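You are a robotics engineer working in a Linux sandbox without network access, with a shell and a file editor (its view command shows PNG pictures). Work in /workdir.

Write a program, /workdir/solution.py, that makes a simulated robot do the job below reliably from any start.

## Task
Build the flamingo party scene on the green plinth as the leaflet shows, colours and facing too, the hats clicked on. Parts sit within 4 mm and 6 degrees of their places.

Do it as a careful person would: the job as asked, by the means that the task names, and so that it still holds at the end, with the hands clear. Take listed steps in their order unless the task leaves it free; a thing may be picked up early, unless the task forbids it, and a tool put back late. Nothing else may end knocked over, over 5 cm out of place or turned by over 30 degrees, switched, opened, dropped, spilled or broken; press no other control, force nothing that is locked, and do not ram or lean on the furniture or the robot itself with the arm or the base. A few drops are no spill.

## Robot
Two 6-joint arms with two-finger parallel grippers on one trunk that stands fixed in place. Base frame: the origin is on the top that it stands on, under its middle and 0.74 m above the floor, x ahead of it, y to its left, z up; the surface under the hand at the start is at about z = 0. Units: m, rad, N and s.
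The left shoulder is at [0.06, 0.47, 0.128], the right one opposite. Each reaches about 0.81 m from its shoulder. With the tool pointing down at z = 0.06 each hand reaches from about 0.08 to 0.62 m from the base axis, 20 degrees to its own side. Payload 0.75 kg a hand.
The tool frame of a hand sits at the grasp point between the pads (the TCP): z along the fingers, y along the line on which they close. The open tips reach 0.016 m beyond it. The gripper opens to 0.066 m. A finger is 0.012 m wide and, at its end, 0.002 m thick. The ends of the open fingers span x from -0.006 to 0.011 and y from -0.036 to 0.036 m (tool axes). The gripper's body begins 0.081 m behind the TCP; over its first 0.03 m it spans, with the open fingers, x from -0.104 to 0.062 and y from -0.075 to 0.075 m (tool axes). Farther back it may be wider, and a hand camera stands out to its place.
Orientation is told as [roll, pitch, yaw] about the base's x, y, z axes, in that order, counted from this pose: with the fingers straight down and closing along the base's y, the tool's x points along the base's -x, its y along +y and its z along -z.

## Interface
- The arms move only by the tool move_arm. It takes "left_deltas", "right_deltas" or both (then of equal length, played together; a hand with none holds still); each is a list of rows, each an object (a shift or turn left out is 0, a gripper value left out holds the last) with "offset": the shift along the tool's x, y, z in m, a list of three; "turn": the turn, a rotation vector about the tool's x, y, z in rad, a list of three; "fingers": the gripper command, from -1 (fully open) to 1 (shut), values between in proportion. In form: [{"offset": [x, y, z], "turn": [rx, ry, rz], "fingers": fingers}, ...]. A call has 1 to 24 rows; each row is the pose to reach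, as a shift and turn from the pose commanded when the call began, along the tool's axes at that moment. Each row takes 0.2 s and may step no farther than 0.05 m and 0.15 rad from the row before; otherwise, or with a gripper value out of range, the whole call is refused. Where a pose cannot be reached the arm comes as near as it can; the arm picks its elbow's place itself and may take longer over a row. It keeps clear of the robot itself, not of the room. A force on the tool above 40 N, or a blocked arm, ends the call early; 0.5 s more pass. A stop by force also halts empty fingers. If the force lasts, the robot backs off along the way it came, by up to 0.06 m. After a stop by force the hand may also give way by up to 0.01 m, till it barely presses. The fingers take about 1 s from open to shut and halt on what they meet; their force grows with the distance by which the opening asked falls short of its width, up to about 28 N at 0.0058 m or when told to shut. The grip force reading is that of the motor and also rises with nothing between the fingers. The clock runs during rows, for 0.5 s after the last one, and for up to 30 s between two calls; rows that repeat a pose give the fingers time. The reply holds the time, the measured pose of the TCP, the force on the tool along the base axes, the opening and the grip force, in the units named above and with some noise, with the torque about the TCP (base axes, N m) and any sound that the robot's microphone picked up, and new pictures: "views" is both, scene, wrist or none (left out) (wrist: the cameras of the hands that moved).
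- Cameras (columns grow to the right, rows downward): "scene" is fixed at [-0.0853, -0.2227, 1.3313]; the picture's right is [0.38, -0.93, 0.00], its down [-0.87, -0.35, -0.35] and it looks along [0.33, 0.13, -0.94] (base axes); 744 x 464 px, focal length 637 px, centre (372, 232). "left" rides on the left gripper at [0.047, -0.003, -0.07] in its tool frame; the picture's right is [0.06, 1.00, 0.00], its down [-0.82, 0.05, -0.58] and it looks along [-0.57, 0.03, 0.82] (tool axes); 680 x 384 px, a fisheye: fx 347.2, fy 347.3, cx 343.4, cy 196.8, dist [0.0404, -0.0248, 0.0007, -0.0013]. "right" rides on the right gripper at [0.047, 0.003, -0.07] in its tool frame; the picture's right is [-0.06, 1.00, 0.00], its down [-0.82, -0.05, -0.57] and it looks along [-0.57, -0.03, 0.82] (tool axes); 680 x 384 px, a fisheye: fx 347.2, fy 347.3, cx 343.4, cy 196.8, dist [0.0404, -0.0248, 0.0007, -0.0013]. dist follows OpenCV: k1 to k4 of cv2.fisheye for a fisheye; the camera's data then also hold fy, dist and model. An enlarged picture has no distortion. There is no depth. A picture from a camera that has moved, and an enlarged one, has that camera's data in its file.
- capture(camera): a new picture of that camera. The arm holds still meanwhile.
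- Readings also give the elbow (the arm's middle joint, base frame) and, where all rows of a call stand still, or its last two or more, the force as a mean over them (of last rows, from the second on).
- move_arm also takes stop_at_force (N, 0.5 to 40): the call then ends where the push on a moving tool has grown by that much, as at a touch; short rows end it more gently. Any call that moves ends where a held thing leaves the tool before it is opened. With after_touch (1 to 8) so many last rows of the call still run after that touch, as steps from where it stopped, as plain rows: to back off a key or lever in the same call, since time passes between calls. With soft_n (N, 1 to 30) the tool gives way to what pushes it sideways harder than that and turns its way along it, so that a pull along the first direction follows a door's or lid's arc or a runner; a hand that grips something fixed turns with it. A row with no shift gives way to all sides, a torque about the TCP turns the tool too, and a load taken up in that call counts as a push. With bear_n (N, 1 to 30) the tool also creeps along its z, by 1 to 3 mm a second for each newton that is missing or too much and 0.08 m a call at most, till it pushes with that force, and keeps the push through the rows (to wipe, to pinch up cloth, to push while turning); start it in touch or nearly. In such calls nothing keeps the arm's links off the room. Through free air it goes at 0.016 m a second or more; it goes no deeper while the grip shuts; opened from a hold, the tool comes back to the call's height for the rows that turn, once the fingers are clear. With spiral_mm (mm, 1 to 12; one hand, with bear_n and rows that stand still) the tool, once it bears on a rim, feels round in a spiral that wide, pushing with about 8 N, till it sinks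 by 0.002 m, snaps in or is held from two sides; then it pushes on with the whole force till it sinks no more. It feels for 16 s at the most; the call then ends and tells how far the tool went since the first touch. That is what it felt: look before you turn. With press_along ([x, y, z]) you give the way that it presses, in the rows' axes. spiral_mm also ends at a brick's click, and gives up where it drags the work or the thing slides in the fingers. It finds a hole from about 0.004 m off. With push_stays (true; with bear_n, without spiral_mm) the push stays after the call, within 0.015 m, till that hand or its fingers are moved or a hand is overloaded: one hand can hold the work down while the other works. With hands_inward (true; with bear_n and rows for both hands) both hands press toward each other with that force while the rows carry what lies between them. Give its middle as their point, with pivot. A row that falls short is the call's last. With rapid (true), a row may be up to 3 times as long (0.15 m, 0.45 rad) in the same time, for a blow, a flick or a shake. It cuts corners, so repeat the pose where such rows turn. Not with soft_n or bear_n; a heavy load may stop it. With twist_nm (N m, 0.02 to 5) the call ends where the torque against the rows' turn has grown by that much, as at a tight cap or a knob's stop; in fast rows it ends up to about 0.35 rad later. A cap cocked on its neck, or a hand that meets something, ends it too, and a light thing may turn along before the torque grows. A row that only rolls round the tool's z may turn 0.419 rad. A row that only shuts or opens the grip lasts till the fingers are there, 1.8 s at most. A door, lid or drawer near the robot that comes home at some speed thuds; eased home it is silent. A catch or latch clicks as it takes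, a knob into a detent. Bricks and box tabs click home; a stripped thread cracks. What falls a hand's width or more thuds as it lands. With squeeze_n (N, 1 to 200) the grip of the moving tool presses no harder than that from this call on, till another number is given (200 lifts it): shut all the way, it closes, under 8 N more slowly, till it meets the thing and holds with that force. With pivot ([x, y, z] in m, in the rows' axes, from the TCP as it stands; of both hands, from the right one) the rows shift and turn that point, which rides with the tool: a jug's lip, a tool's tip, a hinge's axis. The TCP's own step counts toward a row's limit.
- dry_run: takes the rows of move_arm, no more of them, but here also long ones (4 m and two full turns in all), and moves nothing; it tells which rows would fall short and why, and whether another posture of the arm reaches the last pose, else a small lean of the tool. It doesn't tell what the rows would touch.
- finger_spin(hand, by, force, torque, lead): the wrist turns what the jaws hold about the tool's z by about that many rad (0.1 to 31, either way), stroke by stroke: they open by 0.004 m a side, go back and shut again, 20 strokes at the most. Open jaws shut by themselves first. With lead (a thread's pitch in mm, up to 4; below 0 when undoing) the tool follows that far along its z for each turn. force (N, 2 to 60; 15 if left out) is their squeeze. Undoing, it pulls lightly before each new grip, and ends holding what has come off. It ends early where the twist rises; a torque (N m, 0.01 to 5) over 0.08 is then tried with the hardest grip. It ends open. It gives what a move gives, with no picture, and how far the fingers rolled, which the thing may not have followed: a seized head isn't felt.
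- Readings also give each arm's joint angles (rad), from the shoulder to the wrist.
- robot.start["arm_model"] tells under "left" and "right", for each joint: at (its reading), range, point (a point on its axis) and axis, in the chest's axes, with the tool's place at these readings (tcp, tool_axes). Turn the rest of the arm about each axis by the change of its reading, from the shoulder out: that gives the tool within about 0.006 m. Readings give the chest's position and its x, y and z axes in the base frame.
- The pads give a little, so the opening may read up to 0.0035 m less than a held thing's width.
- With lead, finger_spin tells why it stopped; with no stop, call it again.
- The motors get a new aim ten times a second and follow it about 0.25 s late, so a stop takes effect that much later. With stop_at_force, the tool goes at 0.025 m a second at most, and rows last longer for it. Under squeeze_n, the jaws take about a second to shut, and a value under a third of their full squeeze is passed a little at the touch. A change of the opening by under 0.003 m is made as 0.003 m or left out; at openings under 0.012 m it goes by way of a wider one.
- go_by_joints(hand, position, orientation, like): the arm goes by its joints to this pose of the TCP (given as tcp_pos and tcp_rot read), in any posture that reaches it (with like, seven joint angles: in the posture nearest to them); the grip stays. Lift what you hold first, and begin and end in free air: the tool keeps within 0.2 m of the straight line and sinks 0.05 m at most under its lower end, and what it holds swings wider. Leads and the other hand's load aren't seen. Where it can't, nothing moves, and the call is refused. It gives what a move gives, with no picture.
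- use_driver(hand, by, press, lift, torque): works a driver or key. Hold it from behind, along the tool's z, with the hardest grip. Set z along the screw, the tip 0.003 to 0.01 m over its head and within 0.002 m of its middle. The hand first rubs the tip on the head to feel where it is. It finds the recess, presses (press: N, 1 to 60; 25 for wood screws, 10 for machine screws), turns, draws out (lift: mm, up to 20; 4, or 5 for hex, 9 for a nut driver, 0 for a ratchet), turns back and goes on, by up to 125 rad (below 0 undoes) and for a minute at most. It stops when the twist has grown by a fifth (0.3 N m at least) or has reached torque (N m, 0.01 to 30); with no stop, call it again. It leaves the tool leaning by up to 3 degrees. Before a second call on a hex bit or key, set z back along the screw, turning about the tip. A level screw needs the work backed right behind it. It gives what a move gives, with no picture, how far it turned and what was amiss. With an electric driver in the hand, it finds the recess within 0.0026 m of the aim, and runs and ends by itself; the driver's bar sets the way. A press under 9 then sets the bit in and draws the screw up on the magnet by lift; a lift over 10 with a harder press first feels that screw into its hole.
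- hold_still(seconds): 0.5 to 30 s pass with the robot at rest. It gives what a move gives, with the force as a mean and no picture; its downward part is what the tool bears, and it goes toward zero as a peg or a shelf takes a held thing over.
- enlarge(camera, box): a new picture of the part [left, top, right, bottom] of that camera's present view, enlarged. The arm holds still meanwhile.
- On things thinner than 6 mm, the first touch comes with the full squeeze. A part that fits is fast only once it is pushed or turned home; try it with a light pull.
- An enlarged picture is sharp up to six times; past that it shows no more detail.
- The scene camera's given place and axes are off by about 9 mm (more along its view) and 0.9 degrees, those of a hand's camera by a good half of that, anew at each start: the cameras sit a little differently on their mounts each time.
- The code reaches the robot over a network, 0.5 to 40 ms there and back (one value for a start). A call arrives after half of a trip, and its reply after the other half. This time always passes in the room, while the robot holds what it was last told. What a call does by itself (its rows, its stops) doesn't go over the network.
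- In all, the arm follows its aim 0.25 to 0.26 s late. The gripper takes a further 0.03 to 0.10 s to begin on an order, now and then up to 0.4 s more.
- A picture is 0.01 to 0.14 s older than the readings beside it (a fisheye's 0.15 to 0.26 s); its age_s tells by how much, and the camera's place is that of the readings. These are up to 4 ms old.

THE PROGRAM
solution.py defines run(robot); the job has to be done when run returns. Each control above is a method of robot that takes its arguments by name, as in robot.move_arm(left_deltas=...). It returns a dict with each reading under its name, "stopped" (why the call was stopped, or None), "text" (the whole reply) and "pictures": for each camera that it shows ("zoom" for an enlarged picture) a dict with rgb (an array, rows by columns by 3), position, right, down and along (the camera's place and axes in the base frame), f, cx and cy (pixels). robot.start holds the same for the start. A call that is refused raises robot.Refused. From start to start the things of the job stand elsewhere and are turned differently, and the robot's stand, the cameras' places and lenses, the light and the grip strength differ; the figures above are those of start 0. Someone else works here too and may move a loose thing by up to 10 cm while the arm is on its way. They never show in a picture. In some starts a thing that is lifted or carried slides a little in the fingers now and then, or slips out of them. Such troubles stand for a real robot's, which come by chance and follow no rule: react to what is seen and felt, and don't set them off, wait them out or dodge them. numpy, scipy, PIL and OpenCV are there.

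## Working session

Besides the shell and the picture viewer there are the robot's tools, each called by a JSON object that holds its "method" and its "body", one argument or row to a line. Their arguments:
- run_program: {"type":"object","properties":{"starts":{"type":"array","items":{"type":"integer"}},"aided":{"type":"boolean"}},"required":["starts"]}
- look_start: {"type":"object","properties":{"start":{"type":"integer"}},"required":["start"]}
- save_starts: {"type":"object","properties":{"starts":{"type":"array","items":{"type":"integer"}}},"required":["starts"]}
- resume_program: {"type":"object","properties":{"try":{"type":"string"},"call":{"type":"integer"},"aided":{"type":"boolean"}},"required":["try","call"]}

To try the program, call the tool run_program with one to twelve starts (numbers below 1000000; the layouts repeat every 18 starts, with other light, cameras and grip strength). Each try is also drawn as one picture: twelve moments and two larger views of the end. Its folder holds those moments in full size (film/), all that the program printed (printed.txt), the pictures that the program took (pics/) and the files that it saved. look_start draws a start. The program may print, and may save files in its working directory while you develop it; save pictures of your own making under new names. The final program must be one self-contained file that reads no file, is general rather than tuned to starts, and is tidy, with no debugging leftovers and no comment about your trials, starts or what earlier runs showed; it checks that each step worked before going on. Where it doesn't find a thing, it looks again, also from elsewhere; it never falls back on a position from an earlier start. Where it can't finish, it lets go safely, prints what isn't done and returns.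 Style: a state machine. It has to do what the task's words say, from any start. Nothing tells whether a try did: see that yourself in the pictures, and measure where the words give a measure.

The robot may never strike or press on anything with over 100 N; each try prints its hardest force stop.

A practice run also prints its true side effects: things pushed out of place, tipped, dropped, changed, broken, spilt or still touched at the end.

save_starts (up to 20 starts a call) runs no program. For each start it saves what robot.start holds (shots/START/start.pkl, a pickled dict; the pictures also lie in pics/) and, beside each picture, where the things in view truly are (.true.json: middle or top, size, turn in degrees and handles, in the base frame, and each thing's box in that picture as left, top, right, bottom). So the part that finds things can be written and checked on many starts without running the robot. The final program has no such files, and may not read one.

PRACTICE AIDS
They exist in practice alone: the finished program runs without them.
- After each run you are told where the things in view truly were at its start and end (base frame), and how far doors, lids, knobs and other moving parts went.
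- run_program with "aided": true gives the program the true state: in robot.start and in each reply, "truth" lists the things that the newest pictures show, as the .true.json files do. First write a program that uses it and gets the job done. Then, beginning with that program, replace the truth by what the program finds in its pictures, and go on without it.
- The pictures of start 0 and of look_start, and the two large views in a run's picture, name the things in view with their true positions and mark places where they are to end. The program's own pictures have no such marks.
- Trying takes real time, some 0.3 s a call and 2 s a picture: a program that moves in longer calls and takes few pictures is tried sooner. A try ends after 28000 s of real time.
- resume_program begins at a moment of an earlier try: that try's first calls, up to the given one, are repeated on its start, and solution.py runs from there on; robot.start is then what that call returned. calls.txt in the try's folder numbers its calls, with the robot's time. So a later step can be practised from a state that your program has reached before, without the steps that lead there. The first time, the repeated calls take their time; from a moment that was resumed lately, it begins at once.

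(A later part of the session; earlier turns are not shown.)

View /workdir/viz/fin_0.png

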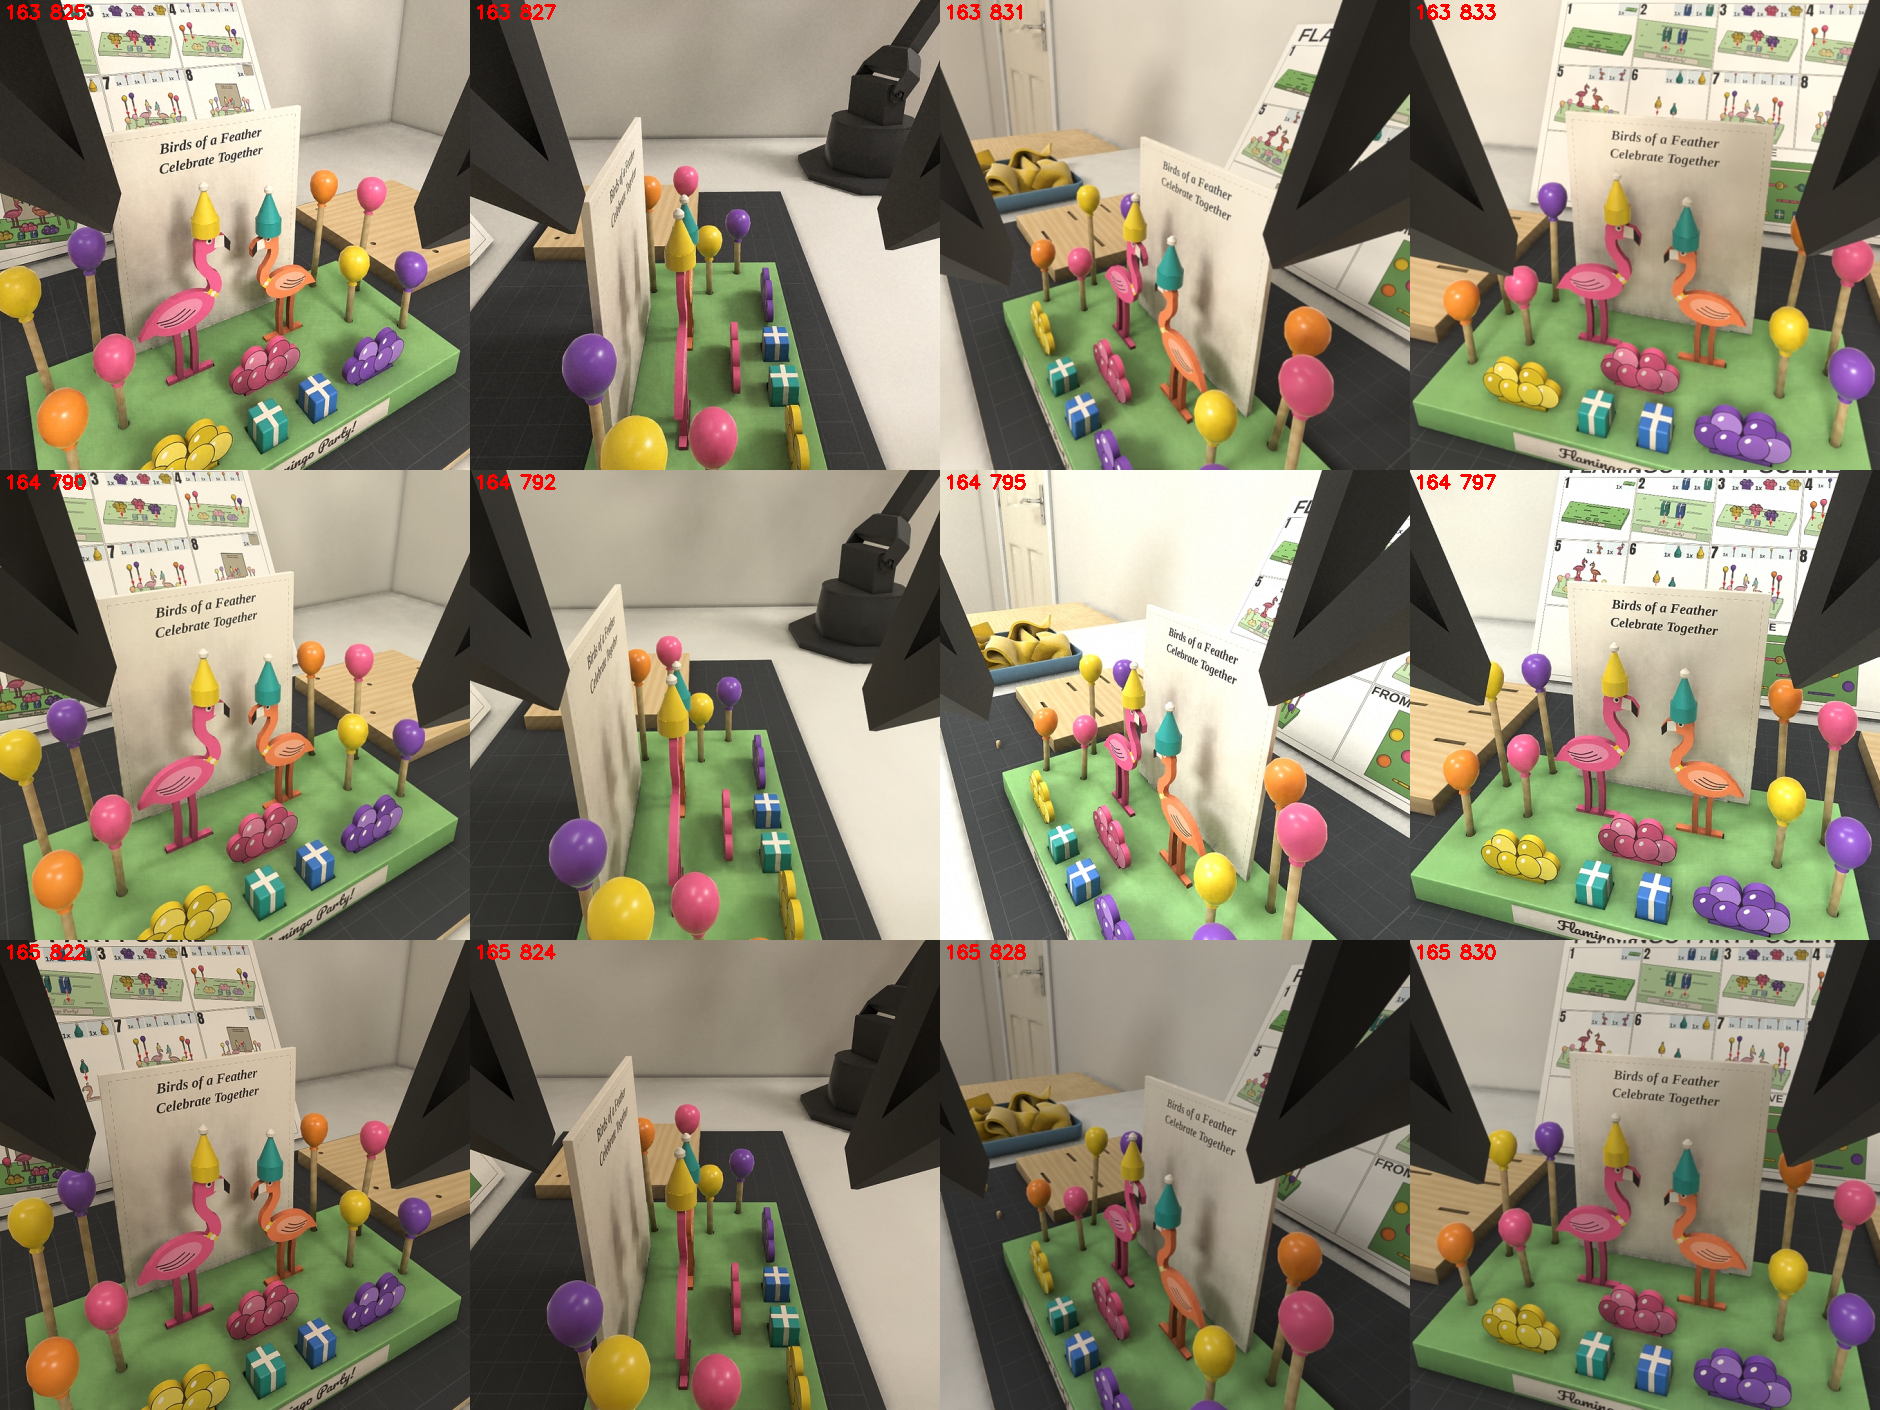

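View /workdir/viz/fin_1.png

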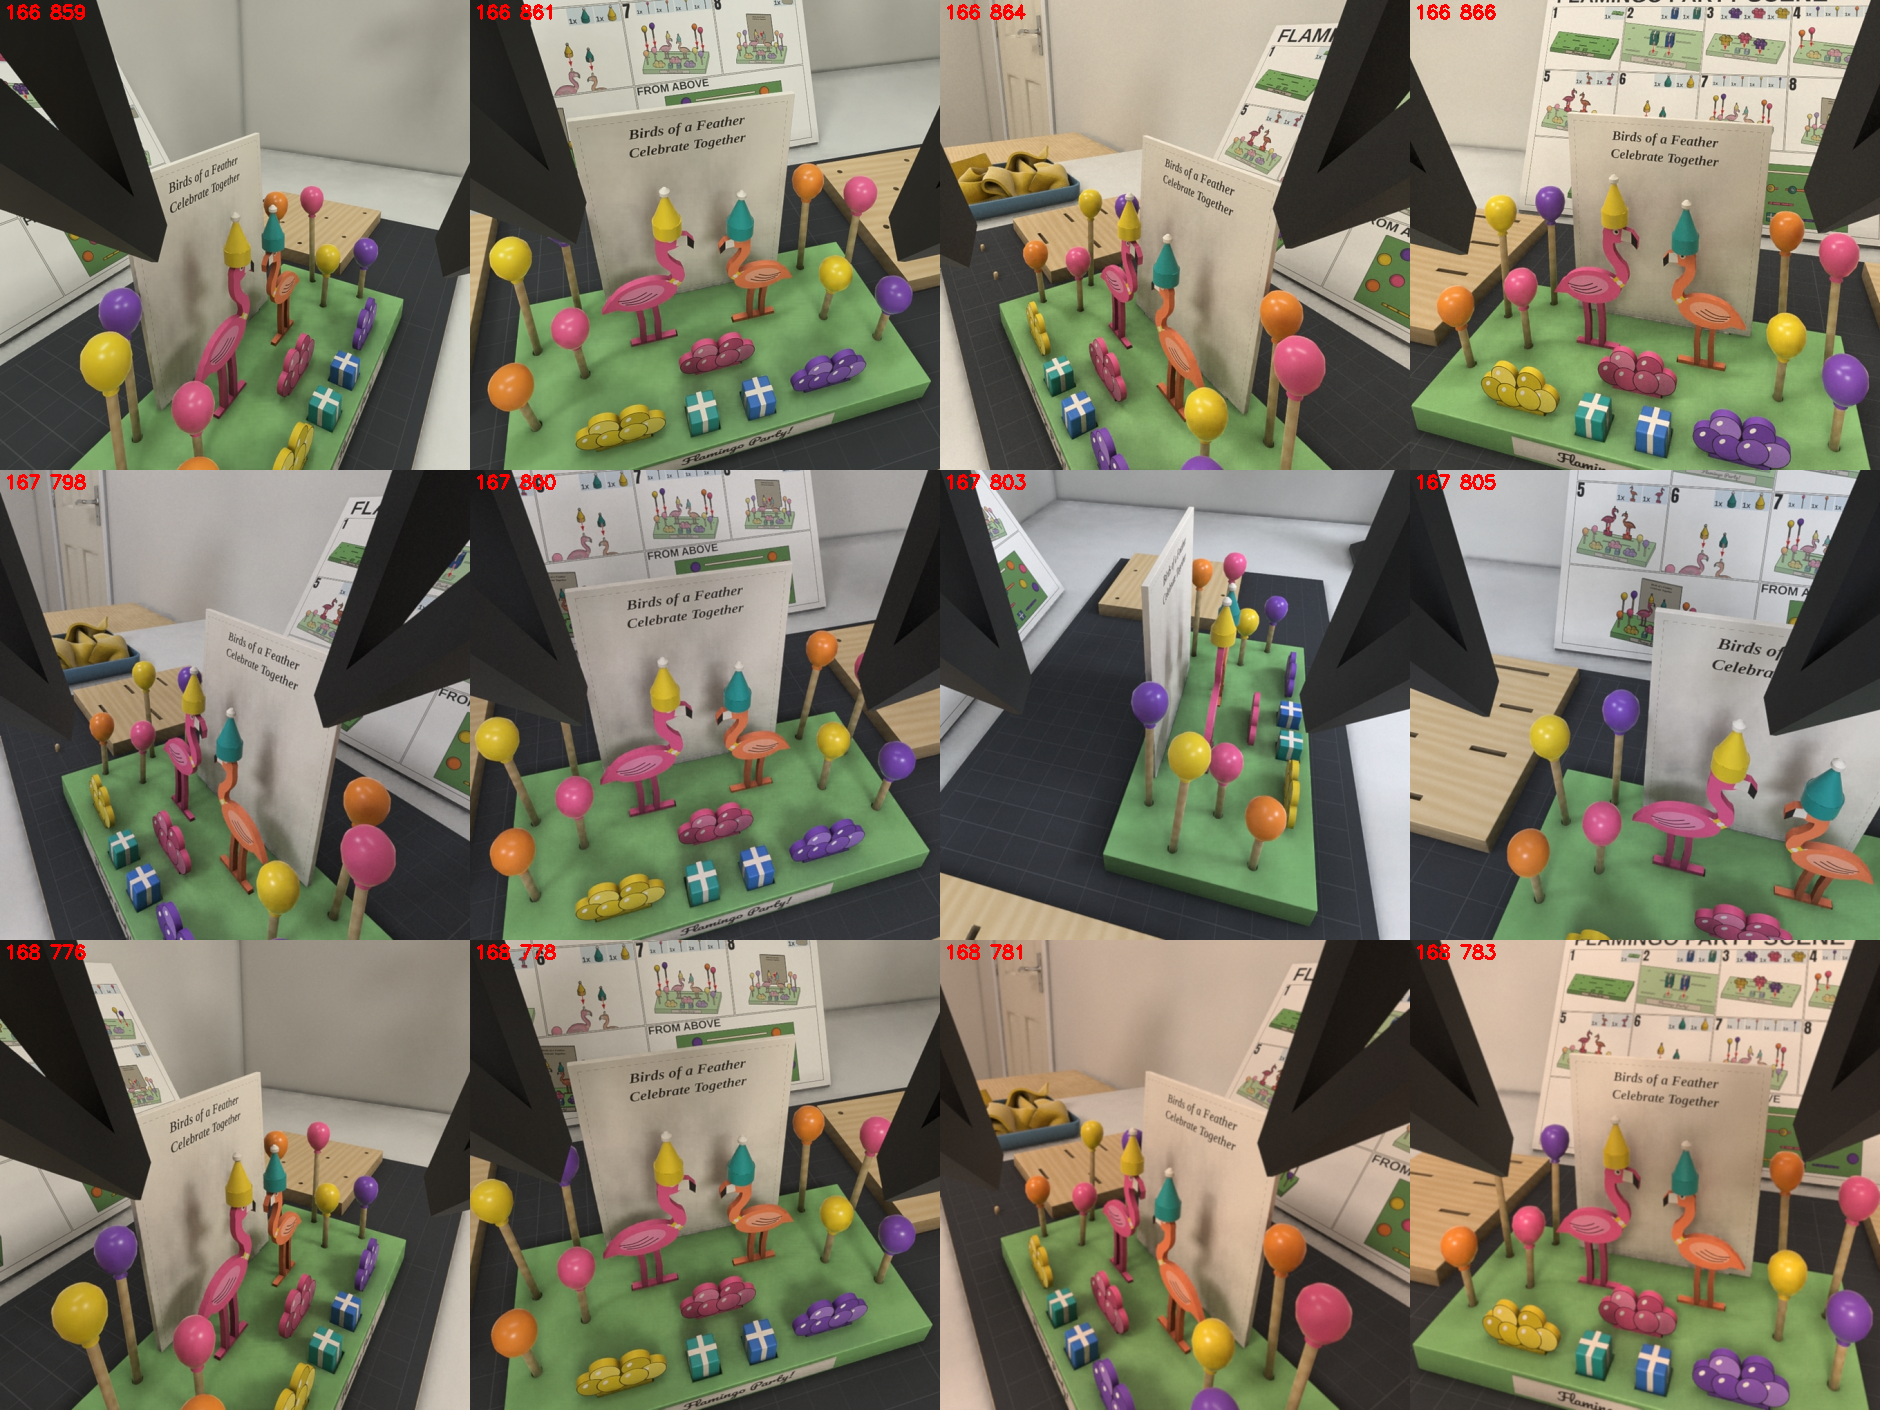

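View /workdir/viz/fin_2.png

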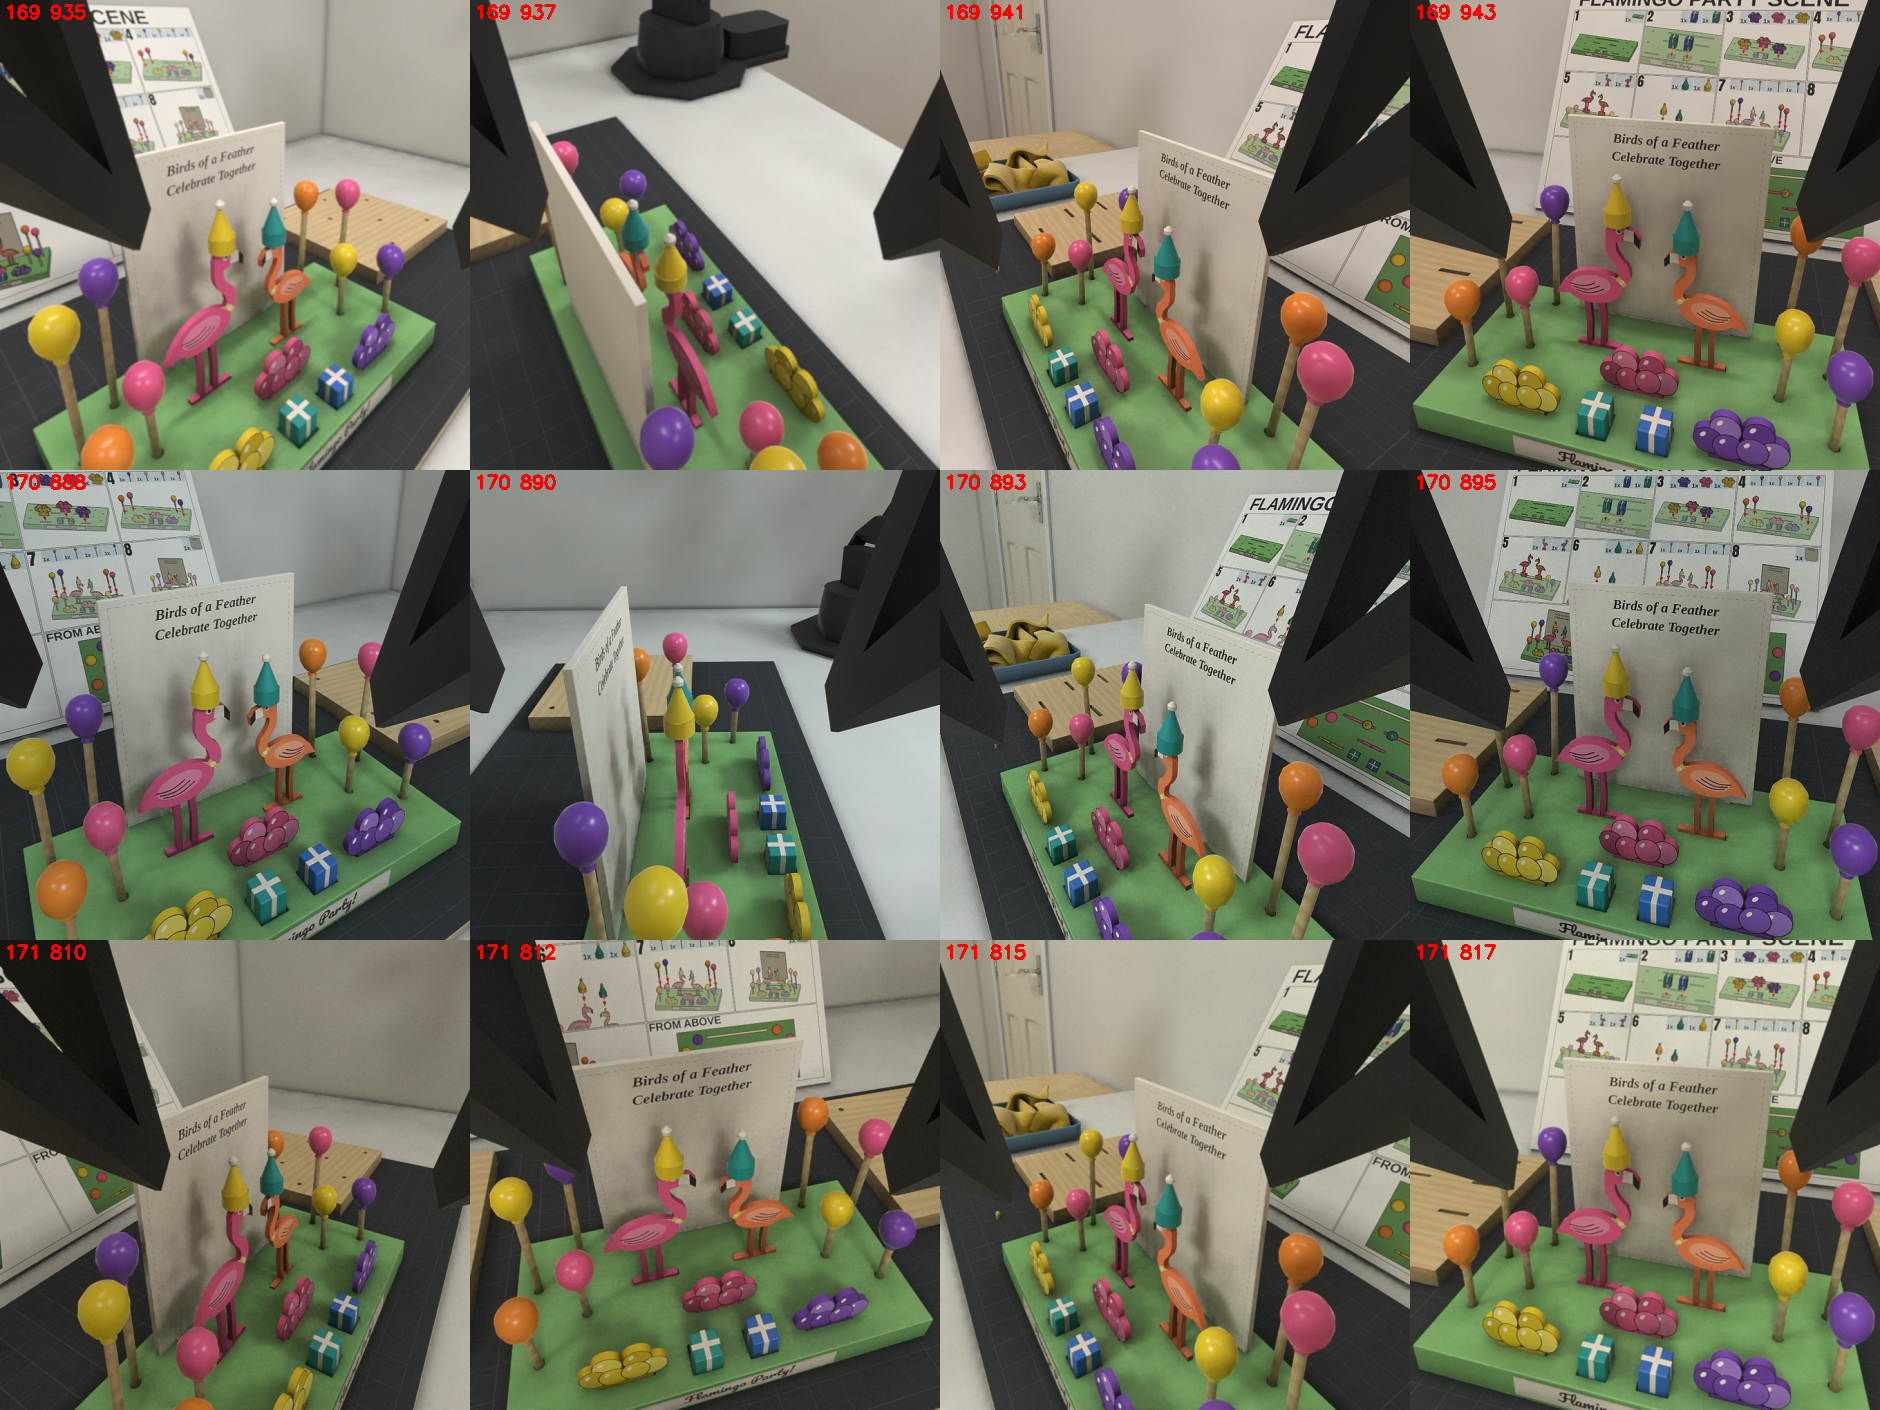

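View /workdir/viz/fin_3.png

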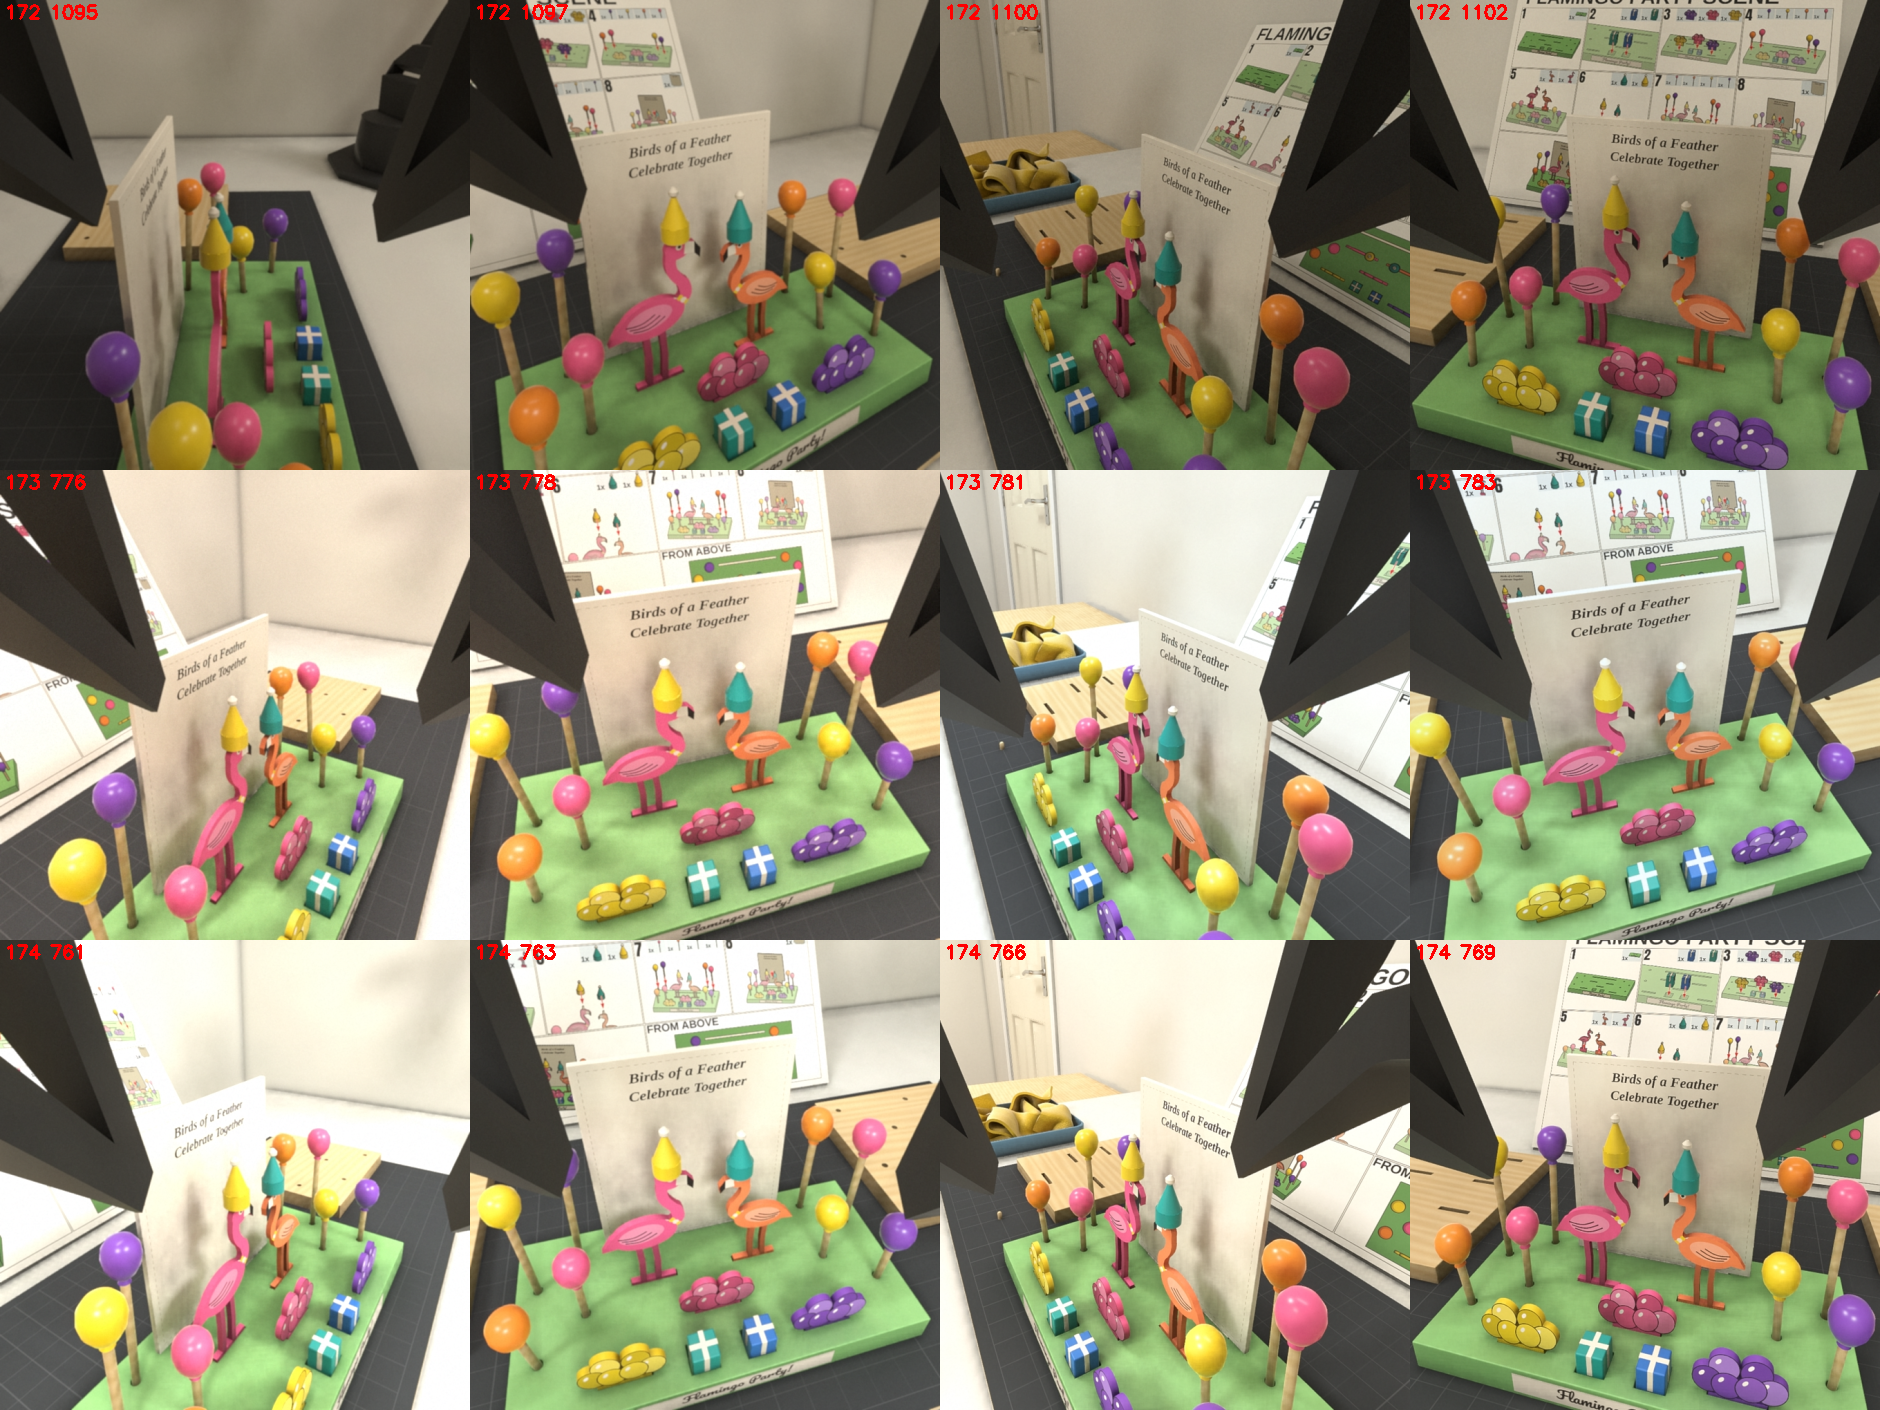

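```bash
cd /workdir && cat src/h_scene.py
```

```text
# ---------------------------------------------------------------- the scene

MAT_TOP, RACK_TOP, CLUTTER_TOP = 6 * MM, 22 * MM, 75 * MM


def votes(views, points, *paints):
    """How many views cover each point, and how many of them show each of the paints there."""
    counts = np.zeros((1 + len(paints),) + points.shape[:-1], "u1")
    for view in views:
        shown = view.covers(points) & (norm(points - view.eye, axis=-1) < 0.5)
        bits = view.lookup(points, view.paints)
        counts += np.array([shown] + [shown & (bits & paint > 0) for paint in paints])
    return counts


def blocks(mask, cell, corner, top, least_area, trim=1):
    """Boxes that stand on the table under the mask's large patches."""
    mask = cv2.morphologyEx(mask.astype("u1"), cv2.MORPH_CLOSE, np.ones((3, 3)))
    mask = cv2.morphologyEx(mask, cv2.MORPH_OPEN, np.ones((11, 11)))
    found = [np.zeros((0, 16))]
    for contour in cv2.findContours(mask, cv2.RETR_EXTERNAL, cv2.CHAIN_APPROX_NONE)[0]:
        if cv2.contourArea(contour) * cell ** 2 > least_area:
            points = contour[:, 0, ::-1] * cell + corner
            angle = cv2.minAreaRect(points.astype("f4"))[2] * DEG
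            low, high = np.percentile(points @ turn(2, angle)[:2, :2], (trim, 100 - trim), axis=0)
            T = turn(2, angle) @ pose(np.r_[(low + high) / 2, top / 2])
            found.append(box(T, np.r_[high - low + cell, top] / 2))
    return np.vstack(found)


def match_top(views, near, half, paints, openings=()):
    """The level pose near the given one in which the edges of an oblong top with those openings fit
    the paints in the views. It is the given pose itself unless another is clearly better."""
    steps = np.linspace(-1, 1, 281) * (max(half) + 0.13)
    grid = np.dstack(np.meshgrid(steps, steps, 0))
    seen, painted = votes(views, apply(near, grid), paints).astype("f4")
    trials = []
    for angle in np.arange(-32, 33) * 1.25 * DEG:
        x, y, _ = np.moveaxis(apply(turn(2, -angle), grid), -1, 0)
        top = (np.abs(x) < half[0]) & (np.abs(y) < half[1])
        for u, v, length, width in openings:
            top &= (np.abs(x - u) > length) | (np.abs(y - v) > width)
        pattern = cv2.GaussianBlur(top.astype("f4"), None, 1) - 0.9 * cv2.GaussianBlur(top.astype("f4"), None, 3)
        match = cv2.filter2D(2 * painted - seen, -1, pattern, borderType=cv2.BORDER_CONSTANT).ravel()
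        shifts = grid.reshape(-1, 3)
        stays = norm(shifts, axis=1) + abs(angle) * max(half) < 8 * MM
        trials.append((match.max(), near @ pose(shifts[match.argmax()]) @ turn(2, angle)))
        trials.append((1.04 * match[stays].max(initial=0), near))
    return max(trials, key=lambda trial: trial[0])[1]


def find_leaflet(views, plinth):
    """The leaning plane behind the plinth in which the views agree on the leaflet's green drawings."""
    across, up = combinations(np.arange(-0.3, 0.3, 0.008), np.arange(0.03, 0.36, 0.008))
    sheet = np.c_[0 * up, across, up]
    views = [view for view in views if view.T[:3, 2] @ plinth[:3, 0] > 0.1]

    def plane(foot, lean):
        return plinth @ pose((foot, 0, -PLINTH_TOP)) @ turn(1, lean)

    def agreement(place):
        seen, green = votes(views, apply(plane(*place), sheet), bit("green")).astype(float)
        return np.sum(green * (green - 1)) / (np.sum(green * (seen - 1)) + 100)

    best = max(itertools.product(np.arange(0.14, 0.32, 0.02), np.arange(0.1, 0.6, 0.15)), key=agreement)
    for step in (0.01, 0.005):
        best = max((np.add(best, (i * step, j * step * 8)) for i in (-1, 0, 1) for j in (-1, 0, 1)), key=agreement)
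    seen, green = votes(views, apply(plane(*best), sheet), bit("green"))
    drawn = across[(green > 1) & (green > 0.5 * seen)]
    left, right = (drawn.max() + 0.05, drawn.min() - 0.05) if len(drawn) > 50 else (0.3, -0.3)
    return box(plane(*best) @ pose((0.05, (left + right) / 2, 0.2)), (0.052, (left - right) / 2, 0.22))


class Scene:
    """What is known about the table: the plinth, the furniture and the parts."""

    def __init__(self, plinth, views):
        self.plinth, self.parts = plinth, kit()
        cell, corner = 2.5 * MM, np.array([0.08, -0.5])
        x, y = np.meshgrid(np.arange(0.08, 0.6, cell), np.arange(-0.5, 0.5, cell), indexing="ij")
        self.leaflet = find_leaflet(views, plinth)
        table = np.dstack([x, y, 0 * x])
        in_front = (table - self.leaflet[0, :3]) @ self.leaflet[0, 3:12:3] < -0.055
        seen, dark, white = votes(views, table + MAT_TOP * Z, bit("dark"), bit("white"))
        self.mat = blocks((seen > 0) & (white < 0.5 * seen) & (dark > white) & in_front, cell, corner, MAT_TOP, 0.04)
        seen, wood, ground = votes(views, table + RACK_TOP * Z, bit("wood"), bit("dark") | bit("green"))
        self.racks = blocks((wood > 0.3 * seen) & (ground < 0.15 * seen) & (wood > 1), cell, corner, RACK_TOP, 0.008, 9)
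        seen, cloth = votes(views, table + 0.04 * Z, bit("yellow") | bit("blue") | bit("teal"))
        clutter = blocks(cloth > 0.4 * seen, cell, corner, CLUTTER_TOP, 0.004)
        clutter[:, 12:14] += 0.006
        room = [box(pose((1.72, 0, 0)), (1, 2, 2)), capsule(0 * Z, 1.3 * Z, 0.055)]
        room += [box(pose((0, y, 0)), (2, 1, 2)) for y in (-1.63, 1.63)]
        room += [box(pose(foot * [1, 1, 0]), (0.1, 0.1, 0.03)) for foot in SHOULDERS.values()]
        self.surroundings, self.studs = np.vstack([self.leaflet, clutter, *room]), np.zeros((0, 16))

    @property
    def floors(self):
        slab = box(self.plinth @ pose(-PLINTH_TOP / 2 * Z), (*PLINTH_HALF, PLINTH_TOP / 2))
        return np.vstack([box(pose(-0.1 * Z), (2, 2, 0.1)), self.mat, self.racks, slab])

    @property
    def furniture(self):
        return np.r_[self.floors, self.surroundings, self.studs]

    def find_studs(self, views):
        """The small wooden studs that stand on the mat."""
        for mat in self.mat:
            x, y = np.meshgrid(*(np.arange(0.02 - half, half - 0.02, 1.5 * MM) for half in mat[12:14]), indexing="ij")
            points = apply(box_pose(mat), np.dstack([x, y, 0 * x + 7 * MM]))
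            seen, wood = votes(views, points, bit("wood"))
            clear = gaps(np.r_[self.floors[2:], self.things()], points) > 8 * MM
            labels, count = ndimage.label((wood > 0.4 * seen) & (wood > 1) & clear)
            for stud in (points[labels == k + 1] for k in range(count)):
                if 6 < len(stud) < 30 and np.ptp(stud, axis=0).max() < 9 * MM:
                    ends = stud.mean(0) + np.outer((-4, 3), MM * Z)
                    self.studs = np.r_[self.studs, capsule(*ends, 2 * MM)]

    def things(self, *without):
        """The parts that are known to be somewhere, as obstacles."""
        return np.vstack([np.zeros((0, 16))] + [moved(part.T, part.shape.boxes) for part in self.parts
                                                if part.T is not None and part not in without])

    def obstacles(self, *without):
        return np.r_[self.furniture, self.things(*without)]

    def mouth(self, part):
        return (part.bearer.T if part.bearer else self.plinth) @ part.seat

    def goal(self, part):
        return self.mouth(part) @ pose(-part.shape.depth * Z)

    def in_seat(self, part, T):
        """Whether a part at the pose T is down in its seat, the right way round. A bearer may have swayed."""
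        off = inv(self.goal(part)) @ T
        return bool(norm(off[:2, 3]) < (10 if part.bearer else 4) * MM and abs(off[2, 3]) < 3 * MM
                    and off[2, 2] > np.cos(9 * DEG) and (part.shape.turns != 1 or off[0, 0] > 0.9))

    def sits_right(self, part, T):
        """The same, and that a top-heavy part doesn't lean too far, and a hat is clicked on an upright bearer."""
        upright = (self.goal(part.bearer) if part.bearer else self.plinth) @ part.seat
        aside = norm(apply(inv(upright) @ T, part.shape.height / 2 * Z)[0, :2])
        if part.bearer:
            return self.in_seat(part, T) and part.clicked and aside < 3 * MM
        return self.in_seat(part, T) and (aside < 3.6 * MM or not part.shape.top_heavy)

    def grounded(self, part):
        """The part's pose, lifted out of the floor where it was seen a little too low."""
        sunk = -gaps(self.floors, apply(part.T, part.shape.corners)).min()
        return shifted(part.T, sunk * Z) if 0 < sunk < 4 * MM else part.T

    def could_rest(self, shape, poses, leeway):
        """Whether a part at each pose would touch something below without lying in it."""
        balls = apply(poses, shape.balls[:, :3])
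        clear = gaps(self.floors, balls, shape.balls[:, 3], 0.05)
        plugged = (poses[..., 2, 2] > 0.97) & (np.abs(poses[..., 2, 3] - 14 * MM) < 8 * MM + leeway)
        return plugged | ((clear.min(-1) > -leeway) & (clear.min(-1) < leeway + 0.012))

    def try_pose(self, part, T, views):
        """The pose near T in which the part looks most like the views, and how much it does."""
        heart = apply(T, part.shape.heart)[0]
        others = self.obstacles(part, *(p for p in self.parts if p.T is not None and norm(p.heart - heart) < 0.012))
        views = [view for view in views if view.sees(heart + 0.008 * unit(view.eye - heart), others)]
        views = sorted(views, key=lambda view: view.pixel_size(heart))[:7]
        if len(views) < 2:
            return 0.0, T
        T = fit_outline(part, T, views, others, (7, 4, 3), (5 * MM, 0.07)).T
        fit = fit_outline(part, T, views, others, (2.5, 1.5))
        return likeness(part, fit.T, views, others) * fit.support, fit.T

    def try_poses(self, part, poses, views, leeway=4 * MM):
        """The best that comes of the likeliest few of the poses."""
        best = (0.0, None)
        scores = likeness(part, poses, views, self.floors) + 0.3 * (poses[:, 2, 2] > 0.99)
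        for _ in range(4):
            if scores.max(initial=0) < max(0.55, best[0]):
                break
            first = poses[scores.argmax()]
            score, T = self.try_pose(part, first, views)
            if score > best[0] and self.could_rest(part.shape, T, leeway):
                best = score, T
            alike = [0, 2] if part.shape.turns == 1 else [2]
            scores[(np.sum(poses[:, :3, alike] * first[:3, alike], 1) > np.cos(20 * DEG)).all(1)
                   & (norm(poses[:, :3, 3] - first[:3, 3], axis=1) < 0.012 + part.shape.height * (len(alike) == 1))] = 0
        return best

    def try_at(self, part, spot, views):
        poses = resting_poses(part.shape, spot)
        views = sorted((view for view in views if view.covers(spot)), key=lambda view: view.pixel_size(spot))[:9]
        best = self.try_poses(part, poses[self.could_rest(part.shape, poses, 7 * MM)], views)
        if part.handled and part.shape.turns == 1 and best[0] < 0.75:
            return self.try_tumbled(part, spot, views, best)
        return best

    def try_tumbled(self, part, spot, views, best):
        """A fallen flat part may lie any way, and a roundish one is easily fitted at a wrong turn."""
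        trials = [best, self.try_poses(part, tumbled_poses(part, spot, views, self.floors), views, 15 * MM)]
        score, T = max(trials, key=lambda trial: trial[0])
        if 0.3 < score < 0.75:
            middle = pose(part.shape.height / 2 * Z)
            turned = T @ middle @ turn(0, np.arange(20, 360, 20) * DEG) @ inv(middle)
            trials += [self.try_pose(part, T, views) for T in turned]
        return max(trials, key=lambda trial: trial[0])

    def try_in_racks(self, part, views):
        """The backdrop has no telling colour: it is looked for standing anywhere in a rack."""
        poses = [np.zeros((0, 4, 4))]
        for rack, k in itertools.product(self.racks, (0, 1)):
            x, y = combinations(np.arange(-rack[12 + k], rack[12 + k], 0.005), np.arange(-0.02, 0.021, 0.005))
            foot = pose((*rack[:2], RACK_TOP - part.shape.depth), rack[3:12].reshape(3, 3))
            poses.append(foot @ turn(2, k * np.pi / 2) @ pose(np.c_[x, y, 0 * x]))
        return self.try_poses(part, np.concatenate(poses), views)

    def find(self, parts, views):
        """Looks for the parts in the views. Those that aren't found are left without a pose."""
        before = {part: part.T for part in parts if part.T is not None}
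        for part in parts:
            part.lose()
        for colour in sorted({part.colour for part in parts}, key=list(PAINTS).index):
            wanted = [part for part in parts if part.colour == colour]
            unlike = [part for part in self.parts if part.colour != colour]
            trials = [(*self.try_pose(part, before[part], views), part) for part in wanted if part in before]
            trials += [(*self.try_pose(part, self.goal(part), views), part) for part in wanted
                       if part.handled and (part.bearer is None or part.bearer.seated)]
            if colour == "pale":
                trials += [(*self.try_in_racks(part, views), part) for part in wanted]
            else:
                spots = [spot for spot in find_spots(colour, views, self.furniture)
                         if gaps(self.things(*unlike), spot) > 3 * MM]
                trials += [(*self.try_at(part, spot, views), part) for part in wanted for spot in spots]
            for score, T, part in sorted(trials, key=lambda trial: -trial[0]):
                if score > 0 and part.T is None and gaps(self.things(*unlike), apply(T, part.shape.heart)) > 2 * MM:
                    if score > (0.22 if part in before and norm((T - before[part])[:3, 3]) < 6 * MM else 0.35):
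                        part.T = self.tidied(part.shape, T, views)
                        log("found", str(part), float(score), 1000 * part.heart, part.T[:3, 2])
                    elif part.lost_at is None:
                        part.lost_at = apply(T, part.shape.heart)[0]

    def tidied(self, shape, T, views):
        """Of the poses with the same outline: a lying round part's level one, or the one that faces right."""
        if shape.turns == 0:
            return pose(T[:3, 3], frame(T[:3, 2], -Z if T[2, 2] < 0.95 else X))
        backwards = (shape.kind == "bunch" and T[:3, 0] @ self.plinth[:3, 0] < 0
                     or shape.kind == "backdrop" and not shows_text(T, views))
        return T @ turn(2, np.pi * backwards)

    def move_plinth(self, plinth):
        for part in self.parts:
            if part.seated:
                part.T = plinth @ inv(self.plinth) @ part.T
        self.plinth = plinth

    def find_plinth(self, views):
        """Looks for a plinth that may have been moved. It is found if its rims show in two of the views."""
        before, openings = self.plinth, np.r_[SLOTS, np.c_[HOLES, np.full(HOLES.shape, HOLE_RADIUS)]]
        self.move_plinth(match_top(views, before, PLINTH_HALF, bit("green"), openings))
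        found = self.register(views, 0.55) > 1
        if not found:
            self.move_plinth(before)
        return found

    def follow_stands(self, views):
        """Finds the racks and the mat anew. What stood on one of them has gone along with it."""
        loose, carried = [part for part in self.parts if part.T is not None and not part.seated], []
        for stands, paints in ((self.racks, ["wood"]), (self.mat, ["dark", "wood", "green"])):
            for stand in stands:
                top = shifted(box_pose(stand), stand[14] * Z)
                load = [part for part in loose if gaps(stand[None], part.heart * [1, 1, 0]) < 12 * MM]
                loose = [part for part in loose if part not in load]
                found = match_top(views, top, stand[12:14], sum(map(bit, paints)))
                log("stand", paints[0], 1000 * top[:2, 3], 1000 * to_twist(inv(top) @ found), [str(part) for part in load])
                if found is not top:
                    move = found @ inv(top)
                    stand[:] = moved(move, stand[None])
                    self.studs = moved(move, self.studs) if stands is self.mat else self.studs
                    for part in load:
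                        part.T = move @ part.T
                    carried += load
        for part in carried:
            score, T = self.try_pose(part, part.T, views)
            log("carried", str(part), float(score), 1000 * (apply(T, part.shape.heart)[0] - part.heart))
            if score > 0.35:
                part.T = T

    def register(self, views, share=0.3):
        """Follows the plinth's small shifts by its rims, and sets the views' poses by them.
        Tells in how many of the views that share of the rims was found, with some that run either way:
        the long ones alone would also fit a plinth that has slid along them."""
        things, cameras = self.things() + 1.5 * MM * np.eye(16)[15], {}
        for view in views:
            rims = apply(self.plinth, RIMS)
            usable = view.sees(rims + 0.5 * MM * Z, things)
            if usable.sum() > 20:
                size = view.pixel_size(rims[usable]).mean()
                reaches = [int(np.clip(reach * MM / size, 2, 50)) for reach in (7, 3.5, 2, 1, 0.5)]
                T, _, found = fit_camera(view, inv(self.plinth) @ view.T, reaches, usable,
                                         np.repeat([3 * MM, 0.006], 3))
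                either_way = np.sum(ONTO_TOP[found, :2] ** 2, 0) > 0.28 * np.sum(ONTO_TOP[usable, :2] ** 2, 0)
                if len(found) > max(16, share * usable.sum()) and either_way.all():
                    cameras[view] = T
        if cameras:
            drift = np.mean([to_twist(inv(self.plinth) @ view.T @ inv(T)) for view, T in cameras.items()], 0)
            self.move_plinth(self.plinth @ from_twist(drift * [1, 1, 0, 0, 0, 1]))
        for view, T in cameras.items():
            view.T, view.play = self.plinth @ T, 0.15 * MM
        return len(cameras)

    def register_on(self, bearer, views):
        """The same on a seated part: finds just how it stands, and sets the views' poses by it."""
        fit = fit_outline(bearer, bearer.T, views, self.obstacles(bearer), (6, 4, 3, 1.5, 0.7))
        log("bearer", float(fit.support), 1000 * to_twist(inv(bearer.T) @ fit.T), 1000 * fit.shifts.ravel())
        if fit.support > 0.4:
            bearer.T = fit.T
            for view, shift in zip(views, fit.shifts):
                view.T, view.play = shifted(view.T, -shift), 0.15 * MM
        return len(views) * (fit.support > 0.4)
```

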